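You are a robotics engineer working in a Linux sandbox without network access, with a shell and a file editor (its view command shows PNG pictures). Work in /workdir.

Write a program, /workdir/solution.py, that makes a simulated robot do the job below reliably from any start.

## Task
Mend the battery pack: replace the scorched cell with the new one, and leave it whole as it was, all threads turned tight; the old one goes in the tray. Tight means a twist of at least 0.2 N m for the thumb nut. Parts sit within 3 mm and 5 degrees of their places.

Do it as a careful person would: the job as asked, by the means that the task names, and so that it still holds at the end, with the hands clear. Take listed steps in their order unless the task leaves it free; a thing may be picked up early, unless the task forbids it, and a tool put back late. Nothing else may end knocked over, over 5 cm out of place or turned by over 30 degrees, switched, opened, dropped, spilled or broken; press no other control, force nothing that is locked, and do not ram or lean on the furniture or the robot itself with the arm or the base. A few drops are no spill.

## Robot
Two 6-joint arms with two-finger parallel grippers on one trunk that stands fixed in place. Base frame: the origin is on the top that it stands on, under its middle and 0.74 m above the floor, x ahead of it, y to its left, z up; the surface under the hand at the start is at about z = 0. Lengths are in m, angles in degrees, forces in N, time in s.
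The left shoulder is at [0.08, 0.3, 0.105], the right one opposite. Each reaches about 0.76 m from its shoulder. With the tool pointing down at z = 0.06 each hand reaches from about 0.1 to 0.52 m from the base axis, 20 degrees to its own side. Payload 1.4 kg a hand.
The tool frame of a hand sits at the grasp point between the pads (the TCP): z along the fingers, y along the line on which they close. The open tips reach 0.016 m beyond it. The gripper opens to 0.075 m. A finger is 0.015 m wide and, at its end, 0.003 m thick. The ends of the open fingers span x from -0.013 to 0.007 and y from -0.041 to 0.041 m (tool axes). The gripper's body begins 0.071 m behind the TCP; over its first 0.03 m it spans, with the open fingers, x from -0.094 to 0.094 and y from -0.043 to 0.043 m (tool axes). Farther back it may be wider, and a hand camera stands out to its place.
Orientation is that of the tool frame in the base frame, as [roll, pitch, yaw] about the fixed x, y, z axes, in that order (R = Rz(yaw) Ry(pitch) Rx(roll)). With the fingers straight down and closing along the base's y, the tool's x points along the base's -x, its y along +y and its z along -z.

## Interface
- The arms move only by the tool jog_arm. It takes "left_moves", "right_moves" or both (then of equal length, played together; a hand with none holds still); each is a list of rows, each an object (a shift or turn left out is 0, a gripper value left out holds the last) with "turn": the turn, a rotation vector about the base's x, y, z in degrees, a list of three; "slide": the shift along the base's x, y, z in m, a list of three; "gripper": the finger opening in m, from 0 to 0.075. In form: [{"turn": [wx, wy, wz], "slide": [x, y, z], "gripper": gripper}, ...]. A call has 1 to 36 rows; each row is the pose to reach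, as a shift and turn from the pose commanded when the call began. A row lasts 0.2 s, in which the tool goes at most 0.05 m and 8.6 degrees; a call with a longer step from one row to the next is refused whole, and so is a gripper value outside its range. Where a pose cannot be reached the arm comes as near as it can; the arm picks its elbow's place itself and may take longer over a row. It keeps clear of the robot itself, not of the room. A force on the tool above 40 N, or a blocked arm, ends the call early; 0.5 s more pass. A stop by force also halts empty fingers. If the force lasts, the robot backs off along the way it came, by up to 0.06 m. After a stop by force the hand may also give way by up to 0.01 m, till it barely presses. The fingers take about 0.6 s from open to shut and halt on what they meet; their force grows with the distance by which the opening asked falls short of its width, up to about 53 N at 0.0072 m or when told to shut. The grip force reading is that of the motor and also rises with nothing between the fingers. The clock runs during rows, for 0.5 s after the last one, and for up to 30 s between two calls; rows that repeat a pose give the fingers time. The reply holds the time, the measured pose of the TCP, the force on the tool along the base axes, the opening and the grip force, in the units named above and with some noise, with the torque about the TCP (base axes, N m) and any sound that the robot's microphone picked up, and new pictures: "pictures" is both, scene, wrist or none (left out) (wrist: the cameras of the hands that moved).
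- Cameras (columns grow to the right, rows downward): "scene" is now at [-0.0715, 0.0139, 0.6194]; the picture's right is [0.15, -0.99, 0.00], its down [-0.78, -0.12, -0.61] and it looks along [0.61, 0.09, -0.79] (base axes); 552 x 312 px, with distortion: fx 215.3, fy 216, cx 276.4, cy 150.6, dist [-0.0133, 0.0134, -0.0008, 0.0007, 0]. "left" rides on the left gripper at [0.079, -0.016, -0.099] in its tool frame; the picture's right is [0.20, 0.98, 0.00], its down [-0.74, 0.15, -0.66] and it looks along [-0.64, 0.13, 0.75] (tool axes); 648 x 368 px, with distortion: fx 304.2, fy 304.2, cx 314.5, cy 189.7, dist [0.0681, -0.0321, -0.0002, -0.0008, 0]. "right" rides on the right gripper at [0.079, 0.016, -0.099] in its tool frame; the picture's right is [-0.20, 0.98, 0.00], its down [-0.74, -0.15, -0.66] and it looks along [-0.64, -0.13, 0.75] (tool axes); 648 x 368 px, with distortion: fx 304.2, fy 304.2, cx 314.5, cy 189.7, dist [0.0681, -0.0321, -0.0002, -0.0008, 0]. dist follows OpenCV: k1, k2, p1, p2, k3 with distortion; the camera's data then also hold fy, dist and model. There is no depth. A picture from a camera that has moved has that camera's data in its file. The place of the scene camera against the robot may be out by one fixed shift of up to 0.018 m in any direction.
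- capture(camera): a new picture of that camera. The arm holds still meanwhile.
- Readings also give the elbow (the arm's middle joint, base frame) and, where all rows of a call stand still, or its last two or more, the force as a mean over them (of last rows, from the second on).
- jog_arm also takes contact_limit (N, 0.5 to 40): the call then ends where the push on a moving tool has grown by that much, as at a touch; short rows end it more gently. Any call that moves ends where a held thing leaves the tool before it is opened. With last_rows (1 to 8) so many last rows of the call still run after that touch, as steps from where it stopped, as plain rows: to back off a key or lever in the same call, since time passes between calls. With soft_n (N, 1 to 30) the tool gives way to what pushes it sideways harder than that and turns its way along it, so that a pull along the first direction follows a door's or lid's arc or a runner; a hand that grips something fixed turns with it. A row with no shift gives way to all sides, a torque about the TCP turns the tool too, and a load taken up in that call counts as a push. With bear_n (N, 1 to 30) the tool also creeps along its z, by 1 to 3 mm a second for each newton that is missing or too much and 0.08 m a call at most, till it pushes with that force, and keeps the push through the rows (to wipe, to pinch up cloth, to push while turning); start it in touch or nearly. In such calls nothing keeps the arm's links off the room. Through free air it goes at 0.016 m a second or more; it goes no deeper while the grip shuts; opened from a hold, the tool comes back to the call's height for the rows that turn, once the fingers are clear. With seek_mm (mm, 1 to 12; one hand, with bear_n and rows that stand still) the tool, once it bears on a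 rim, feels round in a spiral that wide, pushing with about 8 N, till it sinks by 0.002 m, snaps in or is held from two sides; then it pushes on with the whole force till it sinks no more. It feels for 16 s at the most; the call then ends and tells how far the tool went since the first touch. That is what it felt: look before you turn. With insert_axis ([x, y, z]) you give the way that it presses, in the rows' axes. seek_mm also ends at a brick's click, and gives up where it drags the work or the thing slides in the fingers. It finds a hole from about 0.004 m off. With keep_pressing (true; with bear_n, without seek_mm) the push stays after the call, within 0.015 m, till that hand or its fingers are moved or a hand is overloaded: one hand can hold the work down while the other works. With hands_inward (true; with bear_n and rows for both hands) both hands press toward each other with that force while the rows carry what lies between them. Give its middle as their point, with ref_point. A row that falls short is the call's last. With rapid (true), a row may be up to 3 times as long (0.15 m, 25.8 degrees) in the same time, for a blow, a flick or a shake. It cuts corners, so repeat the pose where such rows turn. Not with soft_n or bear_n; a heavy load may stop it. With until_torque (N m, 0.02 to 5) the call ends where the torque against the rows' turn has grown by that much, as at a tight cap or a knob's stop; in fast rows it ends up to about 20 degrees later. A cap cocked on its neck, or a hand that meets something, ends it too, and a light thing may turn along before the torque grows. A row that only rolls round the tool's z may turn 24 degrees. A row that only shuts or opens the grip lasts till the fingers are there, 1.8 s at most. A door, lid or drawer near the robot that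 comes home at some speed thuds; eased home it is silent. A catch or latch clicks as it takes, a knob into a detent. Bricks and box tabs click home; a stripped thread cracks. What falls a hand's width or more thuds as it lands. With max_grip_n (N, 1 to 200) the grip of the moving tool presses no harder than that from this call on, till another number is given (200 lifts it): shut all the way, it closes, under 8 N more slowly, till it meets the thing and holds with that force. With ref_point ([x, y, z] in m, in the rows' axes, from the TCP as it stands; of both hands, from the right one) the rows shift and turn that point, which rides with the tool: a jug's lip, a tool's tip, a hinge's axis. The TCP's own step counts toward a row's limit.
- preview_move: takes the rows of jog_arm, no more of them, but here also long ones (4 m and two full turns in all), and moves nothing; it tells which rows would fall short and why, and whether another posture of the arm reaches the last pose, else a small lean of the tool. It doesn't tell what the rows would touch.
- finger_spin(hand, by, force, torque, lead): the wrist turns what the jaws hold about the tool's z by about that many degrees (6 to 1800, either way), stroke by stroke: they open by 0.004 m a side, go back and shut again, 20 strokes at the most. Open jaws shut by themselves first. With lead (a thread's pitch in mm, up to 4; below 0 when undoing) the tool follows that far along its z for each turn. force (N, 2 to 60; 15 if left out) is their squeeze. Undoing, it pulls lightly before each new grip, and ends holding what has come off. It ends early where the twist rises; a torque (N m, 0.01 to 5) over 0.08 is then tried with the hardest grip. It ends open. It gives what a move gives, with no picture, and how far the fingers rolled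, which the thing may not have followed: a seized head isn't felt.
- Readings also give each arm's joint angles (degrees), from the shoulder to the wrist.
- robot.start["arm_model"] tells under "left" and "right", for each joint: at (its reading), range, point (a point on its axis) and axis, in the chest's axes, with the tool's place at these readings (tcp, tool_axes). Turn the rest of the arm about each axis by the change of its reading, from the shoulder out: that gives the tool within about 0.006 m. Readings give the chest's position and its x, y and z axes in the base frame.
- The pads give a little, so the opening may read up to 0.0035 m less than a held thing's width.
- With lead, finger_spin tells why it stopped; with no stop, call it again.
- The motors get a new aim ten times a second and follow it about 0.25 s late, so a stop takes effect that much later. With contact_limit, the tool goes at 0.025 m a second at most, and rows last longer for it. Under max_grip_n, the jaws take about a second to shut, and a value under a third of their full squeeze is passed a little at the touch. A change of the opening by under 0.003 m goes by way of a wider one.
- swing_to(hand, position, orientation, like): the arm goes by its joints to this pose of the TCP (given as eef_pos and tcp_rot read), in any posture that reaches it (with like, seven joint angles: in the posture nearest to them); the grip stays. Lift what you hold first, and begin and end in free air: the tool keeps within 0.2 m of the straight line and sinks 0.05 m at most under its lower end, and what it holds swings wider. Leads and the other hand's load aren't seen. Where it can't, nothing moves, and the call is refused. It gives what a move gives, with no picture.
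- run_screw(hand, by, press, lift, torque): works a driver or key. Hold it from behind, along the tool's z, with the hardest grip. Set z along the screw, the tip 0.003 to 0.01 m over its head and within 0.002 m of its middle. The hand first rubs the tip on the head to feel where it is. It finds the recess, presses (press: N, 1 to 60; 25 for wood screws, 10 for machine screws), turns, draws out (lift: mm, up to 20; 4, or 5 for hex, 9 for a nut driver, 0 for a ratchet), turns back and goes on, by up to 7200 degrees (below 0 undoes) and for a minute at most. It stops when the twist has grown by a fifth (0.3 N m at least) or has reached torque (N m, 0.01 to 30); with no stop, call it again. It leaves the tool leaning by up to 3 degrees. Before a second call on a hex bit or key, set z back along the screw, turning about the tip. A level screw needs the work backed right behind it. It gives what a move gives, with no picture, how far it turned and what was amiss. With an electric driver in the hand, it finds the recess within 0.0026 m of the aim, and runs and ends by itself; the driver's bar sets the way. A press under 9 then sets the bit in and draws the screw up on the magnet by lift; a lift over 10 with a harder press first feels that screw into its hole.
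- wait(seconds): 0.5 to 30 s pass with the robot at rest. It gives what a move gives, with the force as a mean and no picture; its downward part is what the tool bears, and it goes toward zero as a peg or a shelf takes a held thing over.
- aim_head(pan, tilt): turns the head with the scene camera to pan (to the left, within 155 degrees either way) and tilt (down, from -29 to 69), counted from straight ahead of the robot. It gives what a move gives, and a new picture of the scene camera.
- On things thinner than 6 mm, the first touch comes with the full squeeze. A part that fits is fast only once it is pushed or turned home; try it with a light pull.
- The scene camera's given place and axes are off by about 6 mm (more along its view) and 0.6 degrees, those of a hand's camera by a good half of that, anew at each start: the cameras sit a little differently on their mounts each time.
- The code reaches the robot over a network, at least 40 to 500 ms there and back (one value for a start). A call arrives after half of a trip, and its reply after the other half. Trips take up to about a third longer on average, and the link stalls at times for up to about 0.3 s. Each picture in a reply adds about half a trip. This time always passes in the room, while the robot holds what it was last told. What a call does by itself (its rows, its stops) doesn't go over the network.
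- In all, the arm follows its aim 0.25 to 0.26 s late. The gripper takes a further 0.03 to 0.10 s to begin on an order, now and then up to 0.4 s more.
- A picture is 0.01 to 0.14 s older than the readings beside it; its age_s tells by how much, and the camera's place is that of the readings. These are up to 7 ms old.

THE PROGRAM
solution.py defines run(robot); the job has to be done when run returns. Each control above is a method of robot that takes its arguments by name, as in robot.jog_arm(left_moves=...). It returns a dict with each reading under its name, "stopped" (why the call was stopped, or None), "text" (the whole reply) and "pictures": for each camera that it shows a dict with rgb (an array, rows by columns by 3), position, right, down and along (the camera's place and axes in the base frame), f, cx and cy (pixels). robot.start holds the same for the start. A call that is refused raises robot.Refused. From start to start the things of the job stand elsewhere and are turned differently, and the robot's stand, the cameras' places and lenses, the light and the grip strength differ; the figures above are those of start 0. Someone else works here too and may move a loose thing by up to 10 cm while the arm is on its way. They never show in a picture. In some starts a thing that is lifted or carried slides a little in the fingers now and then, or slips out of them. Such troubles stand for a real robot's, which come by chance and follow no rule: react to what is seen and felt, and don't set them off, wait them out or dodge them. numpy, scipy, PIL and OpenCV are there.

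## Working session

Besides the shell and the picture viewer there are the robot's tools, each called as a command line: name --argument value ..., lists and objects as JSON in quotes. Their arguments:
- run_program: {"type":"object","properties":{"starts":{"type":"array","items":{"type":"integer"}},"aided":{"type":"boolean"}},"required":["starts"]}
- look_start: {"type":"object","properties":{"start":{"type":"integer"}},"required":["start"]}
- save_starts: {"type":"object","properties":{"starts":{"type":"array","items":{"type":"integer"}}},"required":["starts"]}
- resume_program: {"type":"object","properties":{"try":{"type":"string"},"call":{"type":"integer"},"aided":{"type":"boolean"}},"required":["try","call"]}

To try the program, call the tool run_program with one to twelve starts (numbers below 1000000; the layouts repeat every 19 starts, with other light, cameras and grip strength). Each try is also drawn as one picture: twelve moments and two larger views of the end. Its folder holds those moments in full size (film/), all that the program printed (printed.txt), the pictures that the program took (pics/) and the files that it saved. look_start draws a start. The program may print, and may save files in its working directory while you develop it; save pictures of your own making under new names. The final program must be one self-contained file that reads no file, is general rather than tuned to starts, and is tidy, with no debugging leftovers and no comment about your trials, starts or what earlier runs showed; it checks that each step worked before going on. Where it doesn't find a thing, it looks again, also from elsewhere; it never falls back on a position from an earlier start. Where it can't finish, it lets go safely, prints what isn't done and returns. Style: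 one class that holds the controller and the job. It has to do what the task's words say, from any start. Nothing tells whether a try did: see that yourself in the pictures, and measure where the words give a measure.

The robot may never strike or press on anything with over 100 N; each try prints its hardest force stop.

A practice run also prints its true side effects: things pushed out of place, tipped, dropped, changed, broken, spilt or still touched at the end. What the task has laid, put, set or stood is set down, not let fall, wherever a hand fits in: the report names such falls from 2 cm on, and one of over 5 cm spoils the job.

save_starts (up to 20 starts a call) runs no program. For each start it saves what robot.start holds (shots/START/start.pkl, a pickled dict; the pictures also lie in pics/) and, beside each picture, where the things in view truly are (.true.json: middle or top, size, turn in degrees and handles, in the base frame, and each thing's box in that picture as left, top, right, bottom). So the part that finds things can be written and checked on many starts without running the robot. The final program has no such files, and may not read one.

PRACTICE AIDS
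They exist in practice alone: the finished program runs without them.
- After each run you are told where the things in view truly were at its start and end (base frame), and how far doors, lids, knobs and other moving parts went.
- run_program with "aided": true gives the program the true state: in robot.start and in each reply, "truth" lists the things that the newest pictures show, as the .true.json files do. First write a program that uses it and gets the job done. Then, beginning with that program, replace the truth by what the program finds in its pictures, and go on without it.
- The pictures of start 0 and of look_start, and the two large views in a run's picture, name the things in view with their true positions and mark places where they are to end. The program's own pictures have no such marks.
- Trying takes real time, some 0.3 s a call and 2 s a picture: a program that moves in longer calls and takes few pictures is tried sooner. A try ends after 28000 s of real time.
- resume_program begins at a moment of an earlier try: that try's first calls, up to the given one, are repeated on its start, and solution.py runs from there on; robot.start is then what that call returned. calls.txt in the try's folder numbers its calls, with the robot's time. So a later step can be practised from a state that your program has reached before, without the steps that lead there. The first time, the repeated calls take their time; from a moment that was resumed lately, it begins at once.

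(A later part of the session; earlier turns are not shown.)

```bash
cd /workdir; cat src/ctrl.py; cat src/shapes.py
```

```text
def finger_edges(gap):
    """The outline of both fingers' ends as the hand's camera sees it, in the tool's frame."""
    points, ways = [], []
    for side in (-1, 1):
        corners = (FINGER + [0, gap / 2, 0]) * [1, side, 1]
        for first, count in ((0, 30), (1, 5), (3, 16), (4, 24)):
            span = corners[first + 1] - corners[first]
            points.append(corners[first] + np.linspace(0.12, 0.88, count)[:, None] * span)
            ways.append(np.tile(-side * span / np.linalg.norm(span), (count, 1)))
    points = np.vstack(points)
    return Record(points=points, ways=np.vstack(ways),
                  paints=np.repeat([[TABLE], [BLACK]], len(points), 1))


class PackMender:
    """Drives one arm, by sight of its hand camera, through the exchange of the cell."""

    def __init__(self, robot):
        self.robot, self.reply = robot, robot.start
        self.side = self.pack = self.home = self.slot = self.held = self.lost = self.aim = None
        self.fitted = {"base": BASE, "lid": lifted(LID, 0, LID_SEAT)}
        self.fitted.update({f"nut {k}": lifted(NUT, x, NUT_SEAT) for k, x in enumerate(POSTS)})
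        self.fitted.update({f"cell {k}": lifted(for_slot(CELL, k), x, CELL_SEAT) for k, x in enumerate(SLOTS)})
        self.things, self.surveyed, self.undone = {}, {}, [0, 0]

    # ------------------------------------------------------------ the arm

    def use(self, side):
        """Takes this arm as the working one, knowing nothing yet of its errors."""
        self.side, self.foot = side, self.foot_of(side)
        self.offsets, self.play, self.shift = np.zeros(6), np.zeros(6), np.zeros(3)
        ties = np.eye(12)
        ties[6:9, :6] = -levers(self.foot, self.joints(), self.reading("eef_pos"))[:3]
        sizes = np.r_[np.radians([0.01, 0.8, 0.8, 3, 2, 3]), 0.002, 0.002, 0.002, 0.05, 0.05, 0.5]
        self.doubt = ties @ np.diag(sizes ** 2) @ ties.T
        self.mount = inverse(self.read_tool(side)) @ camera_frame(self.robot.start["pictures"][side])
        self.mount_doubt = np.diag(spread(4, 4, 4, 0.4, 0.4, 0.4) ** 2)

    def foot_of(self, side):
        return np.array(self.reply["chest position"]) + [0.06, 0.3 if side == "left" else -0.3, 0]

    def call(self, control, **arguments):
        self.reply = {**self.reply, **getattr(self.robot, control)(**arguments)}
        return self.reply

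    def reading(self, name):
        return self.reply[f"{self.side}_{name}"]

    def read_tool(self, side):
        turn = Rotation.from_euler("xyz", self.reply[f"{side}_tcp_rot"], degrees=True)
        return pose(self.reply[f"{side}_eef_pos"], turn.as_matrix())

    def joints(self):
        return backward(self.foot, self.read_tool(self.side))

    def tool_at(self, joints):
        return forward(self.foot + self.shift, joints + self.offsets + self.play)

    def tool(self):
        """Where the tool truly is, as far as the pictures have told."""
        return self.tool_at(self.joints())

    def joints_for(self, tool):
        return backward(self.foot + self.shift, tool) - self.offsets - self.play

    def over(self, place, roll):
        """The tool pointing down at places, with the arm's last joint at these angles."""
        yaw = np.arctan2(place[..., 1] - self.foot[1], place[..., 0] - self.foot[0]) - roll
        for _ in range(4):
            yaw = yaw + np.nan_to_num(self.joints_for(pose(place) @ downward(yaw))[..., 5] - roll)
        return pose(place) @ downward(yaw)

    def eased(self, tool):
        """The tool leaned outward about its tip as far as the wrist needs."""
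        out = tool[:3, 3] - self.foot
        tools = turned(np.cross(out, Z) / np.hypot(*out[:2]), np.arange(0, 60, 2) * DEG) @ pose(turn=tool[:3, :3])
        tools[:, :3, 3] = tool[:3, 3]
        return tools[np.argmax(slack(self.joints_for(tools)) > 0)]

    def follow(self, *parts, grip=None, touch=False, **options):
        """Plays paths of joint angles, each led by the joints' friction, and openings between them.

        After a path that ends in touch, the next one starts from its aim, not from where the tool is.
        """
        last = aim = self.joints() if self.aim is None else self.aim
        start, rows = forward(self.foot, last), []
        longest = np.array([0.048, 0.147]) * (3 if options.get("rapid") else 1)
        for part in parts:
            if np.isscalar(part):
                rows.append((rows[-1][0] if rows else np.zeros(6), part))
                continue
            steps = np.diff(part, axis=0, prepend=[last])
            lead = FRICTION * np.tanh(steps * len(part) ** 0.5 / (0.12 * DEG))
            for goal in list(part + lead) + [part[-1] + lead[-1], part[-1]]:
                step = difference(forward(self.foot, goal), forward(self.foot, aim))
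                count = int((np.linalg.norm(step.reshape(2, 3), axis=1) / longest).max()) + 1
                rows += [(difference(tool, start), grip)
                         for tool in forward(self.foot, np.linspace(aim, goal, count + 1)[1:])]
                aim, grip = goal, None
            last = part[-1]
        done, self.aim = np.zeros(6), None
        for first in range(0, len(rows), 36):
            moves = []
            for shift, opening in rows[first:first + 36]:
                turn = rotvec(rotation(shift[3:]) @ rotation(done[3:]).T)
                moves.append({"slide": (shift[:3] - done[:3]).tolist(), "turn": (turn / DEG).tolist()})
                if opening is not None:
                    moves[-1]["gripper"] = opening
            done = shift
            stopped = self.call("jog_arm", **{f"{self.side}_moves": moves}, **options)["stopped"]
            if self.held and self.reading("finger_gap") < self.held.gap - 0.006:
                self.lose()
            if stopped:
                return False
        self.aim = last if touch else None
        return True

    def line(self, begin, end, pace=0.015):
        """Joint angles that take the tool straight from one frame to another."""
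        step = difference(end, begin)
        count = int(max(np.linalg.norm(step[:3]) / pace, np.linalg.norm(step[3:]) / (6 * DEG))) + 1
        return self.joints_for(np.array([nudged(begin, step * (k + 1) / count) for k in range(count)]))

    def arc(self, begin, end):
        """Joint angles that lead evenly from one posture to another."""
        tools = forward(self.foot, np.linspace(begin, end, 9))
        steps = np.array([difference(b, a) for a, b in zip(tools, tools[1:])]).reshape(-1, 2, 3)
        count = int(8 * (np.linalg.norm(steps, axis=2) / [0.03, 7 * DEG]).max()) + 1
        return np.linspace(begin, end, count + 1)[1:]

    def move(self, goal, pace=0.015, **options):
        path = self.line(self.tool(), goal, pace)
        if slack(path).min() < -2:
            raise RuntimeError("a place is out of the arm's reach")
        if not self.follow(path, **options):
            raise RuntimeError(f"the hand was stopped ({self.reply['stopped']})")

    def settle(self, goal, within=0.7 * MM, tries=2):
        """Works off what friction has left between the tool and its goal."""
        for _ in range(tries):
            miss = difference(goal, self.tool())
            if np.linalg.norm(miss[:3]) < within and np.linalg.norm(miss[3:]) < within / 0.08:
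                break
            self.move(goal)

    def grip(self, width, force=200):
        self.follow(width, width, max_grip_n=force, touch=self.aim is not None)
        return self.reading("finger_gap")

    # ------------------------------------------------------------ keeping clear

    def obstacles(self):
        """The (shape, frame) bodies that stand on the bench, the robot's own included, by name."""
        bodies = {name: (thing.shape if name == "tray" else bounds(thing.shape), thing.frame)
                  for name, thing in self.things.items()}
        if "leaflet" in bodies:
            bodies["wall"] = WALL, self.things["leaflet"].frame @ inverse(LEANING)
        return {**bodies, "pack": (bounds(BASE), self.pack), "stand": (STAND, np.eye(4)),
                "idle hand": (IDLE_HAND, self.read_tool("left" if self.side == "right" else "right"))}

    def room(self, frames, points, ignore=()):
        """For each frame, how near the points that it carries come to anything."""
        cloud = scatter(frames, points)
        return np.min([distance(shape, apply(inverse(frame), cloud)).min(-1)
                       for name, (shape, frame) in self.obstacles().items() if name not in ignore], axis=0)

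    def arm_room(self, tools, points=HULL, ignore=()):
        """The same for the tool at these frames, and for the forearm behind it."""
        forearm = links(self.foot, self.joints_for(tools))[2]
        return np.fmin(self.room(tools, points, ignore),
                       self.room(forearm, np.outer([0, 0.5, 1], FOREARM), ["stand"]) - 0.05)

    def rate(self, tools, ignore=(), rise=0.025):
        """How well the hand fits in at each of these frames: its room in m, negative if it doesn't."""
        margin = np.minimum(slack(self.joints_for(tools)), slack(self.joints_for(raised(tools, rise))))
        score = np.full(len(tools), -1.0)
        fits = margin > 1
        fits[fits] = scatter(tools[fits], HULL[HULL[:, 2] < -0.03])[..., 2].min(-1) > 0.008
        score[fits] = self.arm_room(tools[fits], HULL, ignore).clip(None, 0.04) * (margin[fits] / 8).clip(0.5, 1)
        return score

    def routes(self, goal):
        """Yields ways to a goal, in parts of joint angles: first the plain ones, then ones by random detours."""
        start, dice = self.tool(), np.random.default_rng(0)
        heights = (0, 0.05, 0.08, 0.11, 0.14, 0.17, 0.2)
        for detour, height in zip(*combine(range(30), heights)):
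            tops = [self.eased(raised(tool, max(0, height - tool[2, 3]))) for tool in (start, goal)]
            high = self.joints_for(np.array(tops))
            middle = self.tool_at(high.mean(0))
            if detour == 0:
                vias = []
            elif detour == 1:
                vias = [self.joints_for(self.eased(pose((tops[0] + tops[1])[:3, 3] / 2, middle[:3, :3])))]
            else:
                vias = [(high.mean(0) + dice.normal(size=6) * np.radians([15, 15, 20, 20, 20, 20])).clip(*LIMITS)]
            stops = [high[0], *vias, high[1]]
            if np.isfinite(stops).all():
                parts = [self.line(start, tops[0], 0.025)] if height > start[2, 3] else []
                parts += [np.vstack([self.arc(a, b) for a, b in zip(stops, stops[1:])])]
                parts += [self.line(tops[1], goal, 0.025)] if height > goal[2, 3] else []
                if slack(np.vstack(parts)).min() > -2:
                    yield parts

    def travel(self, goal, **options):
        """Takes the hand, and what it holds, to a goal on the way that keeps best clear."""
        def room(joints):
            tools = self.tool_at(joints)
            return np.minimum(self.arm_room(tools, points), scatter(tools, points)[..., 2].min(-1) + 0.01)

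        self.play = np.zeros(6)
        if slack(self.joints_for(goal)) < -1:
            raise RuntimeError("a place is out of the arm's reach")
        points = HULL if self.held is None else np.vstack([HULL, apply(self.held.frame, skin(self.held.shape))])
        at_ends = room(np.array([self.joints(), self.joints_for(goal)])).min()
        best = Record(cost=np.inf, room=-np.inf)
        for number, parts in enumerate(self.routes(goal)):
            path = np.vstack([self.joints(), *parts])
            rooms = room(np.linspace(path[:-1], path[1:], 3)[1:])
            cost = (30 * np.exp(-rooms / 0.006) + 200 * np.exp(-rooms / 0.002)).sum() + len(path) + 2 * len(parts)
            if cost < best.cost:
                best = Record(cost=cost, room=rooms.min(), parts=parts)
            if number > 12 and best.room > min(at_ends - MM, 0.015):
                break
        if best.room < min(at_ends, 0.003) - 0.003:
            raise RuntimeError("the arm finds no way to a place")
        if not self.follow(*best.parts, **options):
            raise RuntimeError(f"the hand was stopped on its way ({self.reply['stopped']})")

    # ------------------------------------------------------------ the hand's camera

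    def look(self, calibrate=False):
        """A picture of the hand's camera, with the fingers masked out."""
        view = develop(self.call("capture", camera=self.side)["pictures"][self.side], self.mount)
        gap = self.reading("finger_gap")
        if calibrate:
            self.calibrate(view, gap)
        for hull in (FINGER[:5], np.vstack([FINGER[[0, 4, 5]], FINGER_ROOT])):
            for side in (-1, 1):
                hide(view, (hull + [0, gap / 2, 0]) * [1, side, 1])
        hide(view, (CARRIAGE - [0, gap / 2, 0]) * [1, -1 if self.side == "left" else 1, 1])
        view.frame = self.tool() @ self.mount
        return view

    def calibrate(self, view, gap):
        """Learns from the fingers' outline how the camera sits on the hand."""
        found = fit(view, None, np.eye(4), self.mount_doubt, edges=finger_edges(gap),
                    reaches=(26, 18, 12, 8, 5, 3, 2, 2))
        if found.support > 0.6:
            self.mount = view.frame = inverse(found.frame) @ self.mount
            self.mount_doubt = np.linalg.inv(np.linalg.inv(self.mount_doubt) + found.certainty)

    def bearing(self, state, play=1.0):
        """How the arm's errors, the pack's place and the joints' play bear on the pack as seen, and their doubt."""
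        posture = self.foot + self.shift + state[6:9], self.joints() + self.offsets + state[:6] + state[12:]
        pack = nudged(self.pack, LEVEL @ state[9:12])
        turns = -levers(*posture, pack[:3, 3])
        return Record(camera=forward(*posture) @ self.mount, pack=pack, doubt=block_diag(self.doubt, play * np.diag(PLAY ** 2)),
                      slopes=np.hstack([turns, -np.eye(6, 3), LEVEL, turns]))

    def pack_doubt(self):
        """How far the pack may appear from where it is believed to be."""
        now = self.bearing(np.zeros(18))
        return now.slopes @ now.doubt @ now.slopes.T

    def register(self, view, found):
        """Kalman step: a fit of the pack corrects the arm's errors and the pack's place.

        A surprising height or tilt is put down to passing play, a surprising place to the pack having moved.
        """
        seen, state = inverse(view.frame) @ found.frame, np.zeros(18)
        noise = np.linalg.inv(found.certainty + np.diag(spread(20, 20, 20, 9, 9, 9) ** -2))
        miss, doubt = difference(self.bearing(state).camera @ seen, self.pack), self.pack_doubt() + noise
        upright, level = (miss[k] @ np.linalg.solve(doubt[k][:, k], miss[k]) for k in ([2, 3, 4], [0, 1, 5]))
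        if level > 16 + upright:
            self.unsettle(np.hypot(*miss[:2]), miss[5] / DEG)
        for _ in range(3):
            now = self.bearing(state, max(1, upright / 6) ** 2)
            gain = now.doubt @ now.slopes.T @ np.linalg.inv(now.slopes @ now.doubt @ now.slopes.T + noise)
            state = gain @ (difference(now.camera @ seen, now.pack) + now.slopes @ state)
        self.doubt = (now.doubt - gain @ now.slopes @ now.doubt)[:12, :12]
        self.offsets, self.shift, self.play = self.offsets + state[:6], self.shift + state[6:9], state[12:]
        self.pack = nudged(self.pack, LEVEL @ state[9:12])
        view.frame = self.tool() @ self.mount

    def unsettle(self, shift, turn):
        """The pack may have moved by about so much."""
        self.doubt[9:, 9:] += np.diag([shift, shift, turn * DEG]) ** 2

    def pack_shape(self):
        return np.vstack(list(self.fitted.values()))

    def load(self):
        """What the hand holds, as a list of (shape, frame) bodies."""
        return [(self.held.shape, self.tool() @ self.held.frame)] if self.held else []

    def scenery(self, without=None):
        """The pack and the loose things, as a list of (shape, frame) bodies."""
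        return [(self.pack_shape(), self.pack)] + [(thing.shape, thing.frame)
                                                   for name, thing in self.things.items() if name != without]



def lifted(shape, x, z):
    return np.array(shape) + np.array([x, 0, 0, 0, z, z, 0, 0]) * MM


def upended(shape):
    return shape[:, [0, 1, 2, 3, 5, 4, 6, 7]] * [1, 1, 1, 1, -1, -1, 1, 1]


def for_slot(cell, slot):
    """The cells stand in series: every other one has its red end down."""
    return upended(cell) if slot % 2 else cell


def bounds(shape):
    """One block that holds the whole shape."""
    low, high = (shape[:, :2] - shape[:, 2:4]).min(0), (shape[:, :2] + shape[:, 2:4]).max(0)
    return np.array([[*(low + high) / 2, *(high - low) / 2, shape[:, 4].min(), shape[:, 5].max(), 0, 0]])


def distance(shape, points):
    """How far points lie outside a shape; negative inside."""
    nearest = np.inf
    for x, y, a, b, foot, top, _, is_round in shape:
        u, v, w = np.abs(points[..., 0] - x), np.abs(points[..., 1] - y), points[..., 2]
        gaps = ([np.hypot(u, v) - a] if is_round else [u - a, v - b]) + [np.maximum(foot - w, w - top)]
        gaps = np.array(gaps)
        nearest = np.minimum(nearest, np.linalg.norm(gaps.clip(0), axis=0) + gaps.max(0).clip(None, 0))
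    return nearest


def skin(shape):
    """Points spread over the block that holds a shape."""
    x, y, a, b, foot, top = bounds(shape)[0, :6]
    spans = [np.linspace(low, high, int((high - low) / 0.03) + 2)
             for low, high in ((x - a, x + a), (y - b, y + b), (foot, top))]
    return np.stack(combine(*spans), -1)


def resting(shape, tilt):
    """The frame of a shape that rests on the bench at the origin, tilted so."""
    return raised(tilt, -apply(tilt, skin(shape))[:, 2].min())


def on_bench(x, y):
    """Whether places lie on the bench in front of the arms."""
    return (x > 0.09) & (np.abs(y) < 0.28 + 0.3 * x)


def scatter(frames, points):
    """The points as each of many frames holds them."""
    return points @ np.swapaxes(frames[..., :3, :3], -1, -2) + frames[..., None, :3, 3]


# The pack's frame: origin on the bench under its middle, x from the red end on. Sizes in mm.
SLOTS, POSTS = (np.arange(6) - 2.5) * 23, (-82, 82)
CELL_SEAT, LID_SEAT, NUT_SEAT, STUD_TOP, SOCKET, THREAD, PITCH = 38.5, 60.5, 75, 93.5, 23.5, 5.8, 1
BASE = np.array([block(0, 0, 195.4, 51.8, 0, 6, BLACK), block(0, 0, 143, 24.7, 6, 29.5, BLACK),
                 block(-94, 0, 4, 44, 6, 6.2, RED)] + [rod(x, 0, 12.8, 6, 60.3, METAL) for x in POSTS]
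                + [rod(x, 0, 5.8, 60.3, 93.5, METAL) for x in POSTS])
LID = lifted([block(0, 0, 179, 26.7, 60.5, 73, ORANGE), block(0, 0, 181.3, 26.7, 73, 75, GREEN),
              block(0, 3, 43.8, 16.5, 75, 87.6, BLACK), block(-54.1, 2.5, 12.7, 12.7, 75, 83.6, RED),
              block(54.1, 2.5, 12.7, 12.7, 75, 83.6, BLACK)]
             + [rod(x, 2.5, 5, 83.6, 85, METAL) for x in (-54.1, 54.1)]
             + [block(x, -9, 33, 5, 75, 75.2, METAL) for x in (-23, 23)]
             + [block(x, y, 6, 4, 75, 76, BLACK) for x in (-34.7, 34.7) for y in (-0.9, 7.1)], 0, -LID_SEAT)
NUT = np.array([rod(0, 0, 25.2, 4.7, 14.2, METAL), rod(0, 0, 12, 0, 4.7, METAL),
                rod(0, 0, 25.2, 14.2, 14.3, MIRROR), rod(0, 0, 6.8, 14.3, 14.4, BLACK)])
CELL = np.array([rod(0, 0, 18, -32.5, 21.5, TEAL), rod(0, 0, 18, 21.5, 32.5, RED),
                 rod(0, 0, 14, -32.6, -32.5, MIRROR), rod(0, 0, 8, 32.5, 33, MIRROR)])
SCORCHED = np.array([rod(0, 0, 18, -32.5, 32.5, BROWN)])
TRAY = np.array([block(0, 0, 130, 100, 0, 4, RED)] + [block(x, 0, 3, 100, 4, 35, RED) for x in (-63.5, 63.5)]
                + [block(0, y, 130, 3, 4, 35, RED) for y in (-48.5, 48.5)])
HOLDER = np.array([block(0, 0, 224, 56, 0, 4, WOOD), block(0, 0, 216, 32, 4, 24, WOOD)])
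LEAFLET = np.array([block(0, 148, 420, 297, -4, 0, PAPER)] + [block(*print_, 0, 0.1, BLACK) for print_ in (
    (-28, 70, 112, 44), (122, 67, 132, 34), (-149, 184, 80, 14), (-48, 210, 54, 22))]
                   + [block(55, 212, 74, 14, 0, 0.1, ORANGE)])
LEANING = turned(X, 63 * DEG)
WALL = np.array([block(0, 185, 1600, 100, 0, 900, BLACK)])
STAND = np.array([rod(0, 0, 60, 0, 620, BLACK), block(0, 0, 100, 100, 0, 10, BLACK)]
                 + [rod(60, y, 100, 0, 300, BLACK) for y in (-300, 300)]
                 + [block(60, y, 70, 200, 0, 8, BLACK) for y in (-300, 300)])
IDLE_HAND = np.array([block(-43, 0, 104, 130, -230, 16, BLACK), block(60, 0, 104, 80, -140, -85, BLACK)])

UPRIGHT, FLIP = np.eye(4), turned(Y, np.pi)
CELL_RESTS = [raised(UPRIGHT, 32.5 * MM), raised(FLIP, 32.5 * MM), raised(turned(Y, np.pi / 2), 9 * MM)]
ALL_ROUND = turned(Z, np.arange(0, 360, 15) * DEG)

TOP_GRASPS = grasp(21.5, 0, np.array([0, 180]))
LID_GRASPS = grasp(5, 0, np.array([0, 180]), np.array([20, -20]))

# Turning a nut, in degrees: its whole thread, the wrist's roll to each side, and the turn of one full stroke.
FREE_TURN, ROLL, STROKE = 2160, 110, 236
EASE = np.cumsum([1, 2] + [3] * 7 + [2, 1]) / 27
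HUMP = np.minimum(1, np.minimum(4 * EASE, 6 * (1 - EASE)))
# Bracing the pack through a nut at its +x end: the force in N, and the hand's tilt with its moment in N m.
BRACING, TILT, TILTING = np.array([-2, 1.3, -17]), 2 * DEG, 0.65

# Per kind of loose thing: the paint to seek it by, and the ways it can rest.
KINDS = {"tray": (RED, [UPRIGHT]), "pack": (GREEN, [UPRIGHT]), "holder": (WOOD, [UPRIGHT]),
         "new": (TEAL, CELL_RESTS), "old": (BROWN, CELL_RESTS[::2]), "lid": (GREEN, [UPRIGHT]),
         "nut": (METAL, [UPRIGHT])}

# A finger's outline in the tool's frame, y counted outward from its pad, and the hand's bulk.
FINGER = np.array([[-39.6, 1.35, -23.7], [-6.1, -0.55, 13], [7.6, 0.2, 16], [6.25, 2.6, 15.8],
                   [6.35, 7.45, -11.85], [6.6, 24, -51.8]]) * MM
FINGER_ROOT = np.array([[-85, 4, -70], [-85, 26, -70], [7, 4, -63], [7, 26, -63]]) * MM
CARRIAGE = np.array([[x, y, z] for x in (10, -40) for y in (-24, 38) for z in (-64, -70)]) * MM
HULL = np.array(
    [[x, y * half, z] for z, back, front, half, count in (
        (16, -6, 7, 22, 2), (0, -18, 7, 24, 3), (-16, -33, 7, 28, 3), (-34, -50, 7, 36, 4),
        (-52, -70, 7, 45, 5), (-71, -94, 10, 47, 5), (-85, 95, 95, 40, 1), (-104, -90, 112, 45, 7),
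        (-135, -85, 85, 40, 5), (-170, -85, -5, 40, 2), (-205, -85, -5, 40, 2))
     for x in np.linspace(back, front, count) for y in (-1, 0, 1)]) * MM
```

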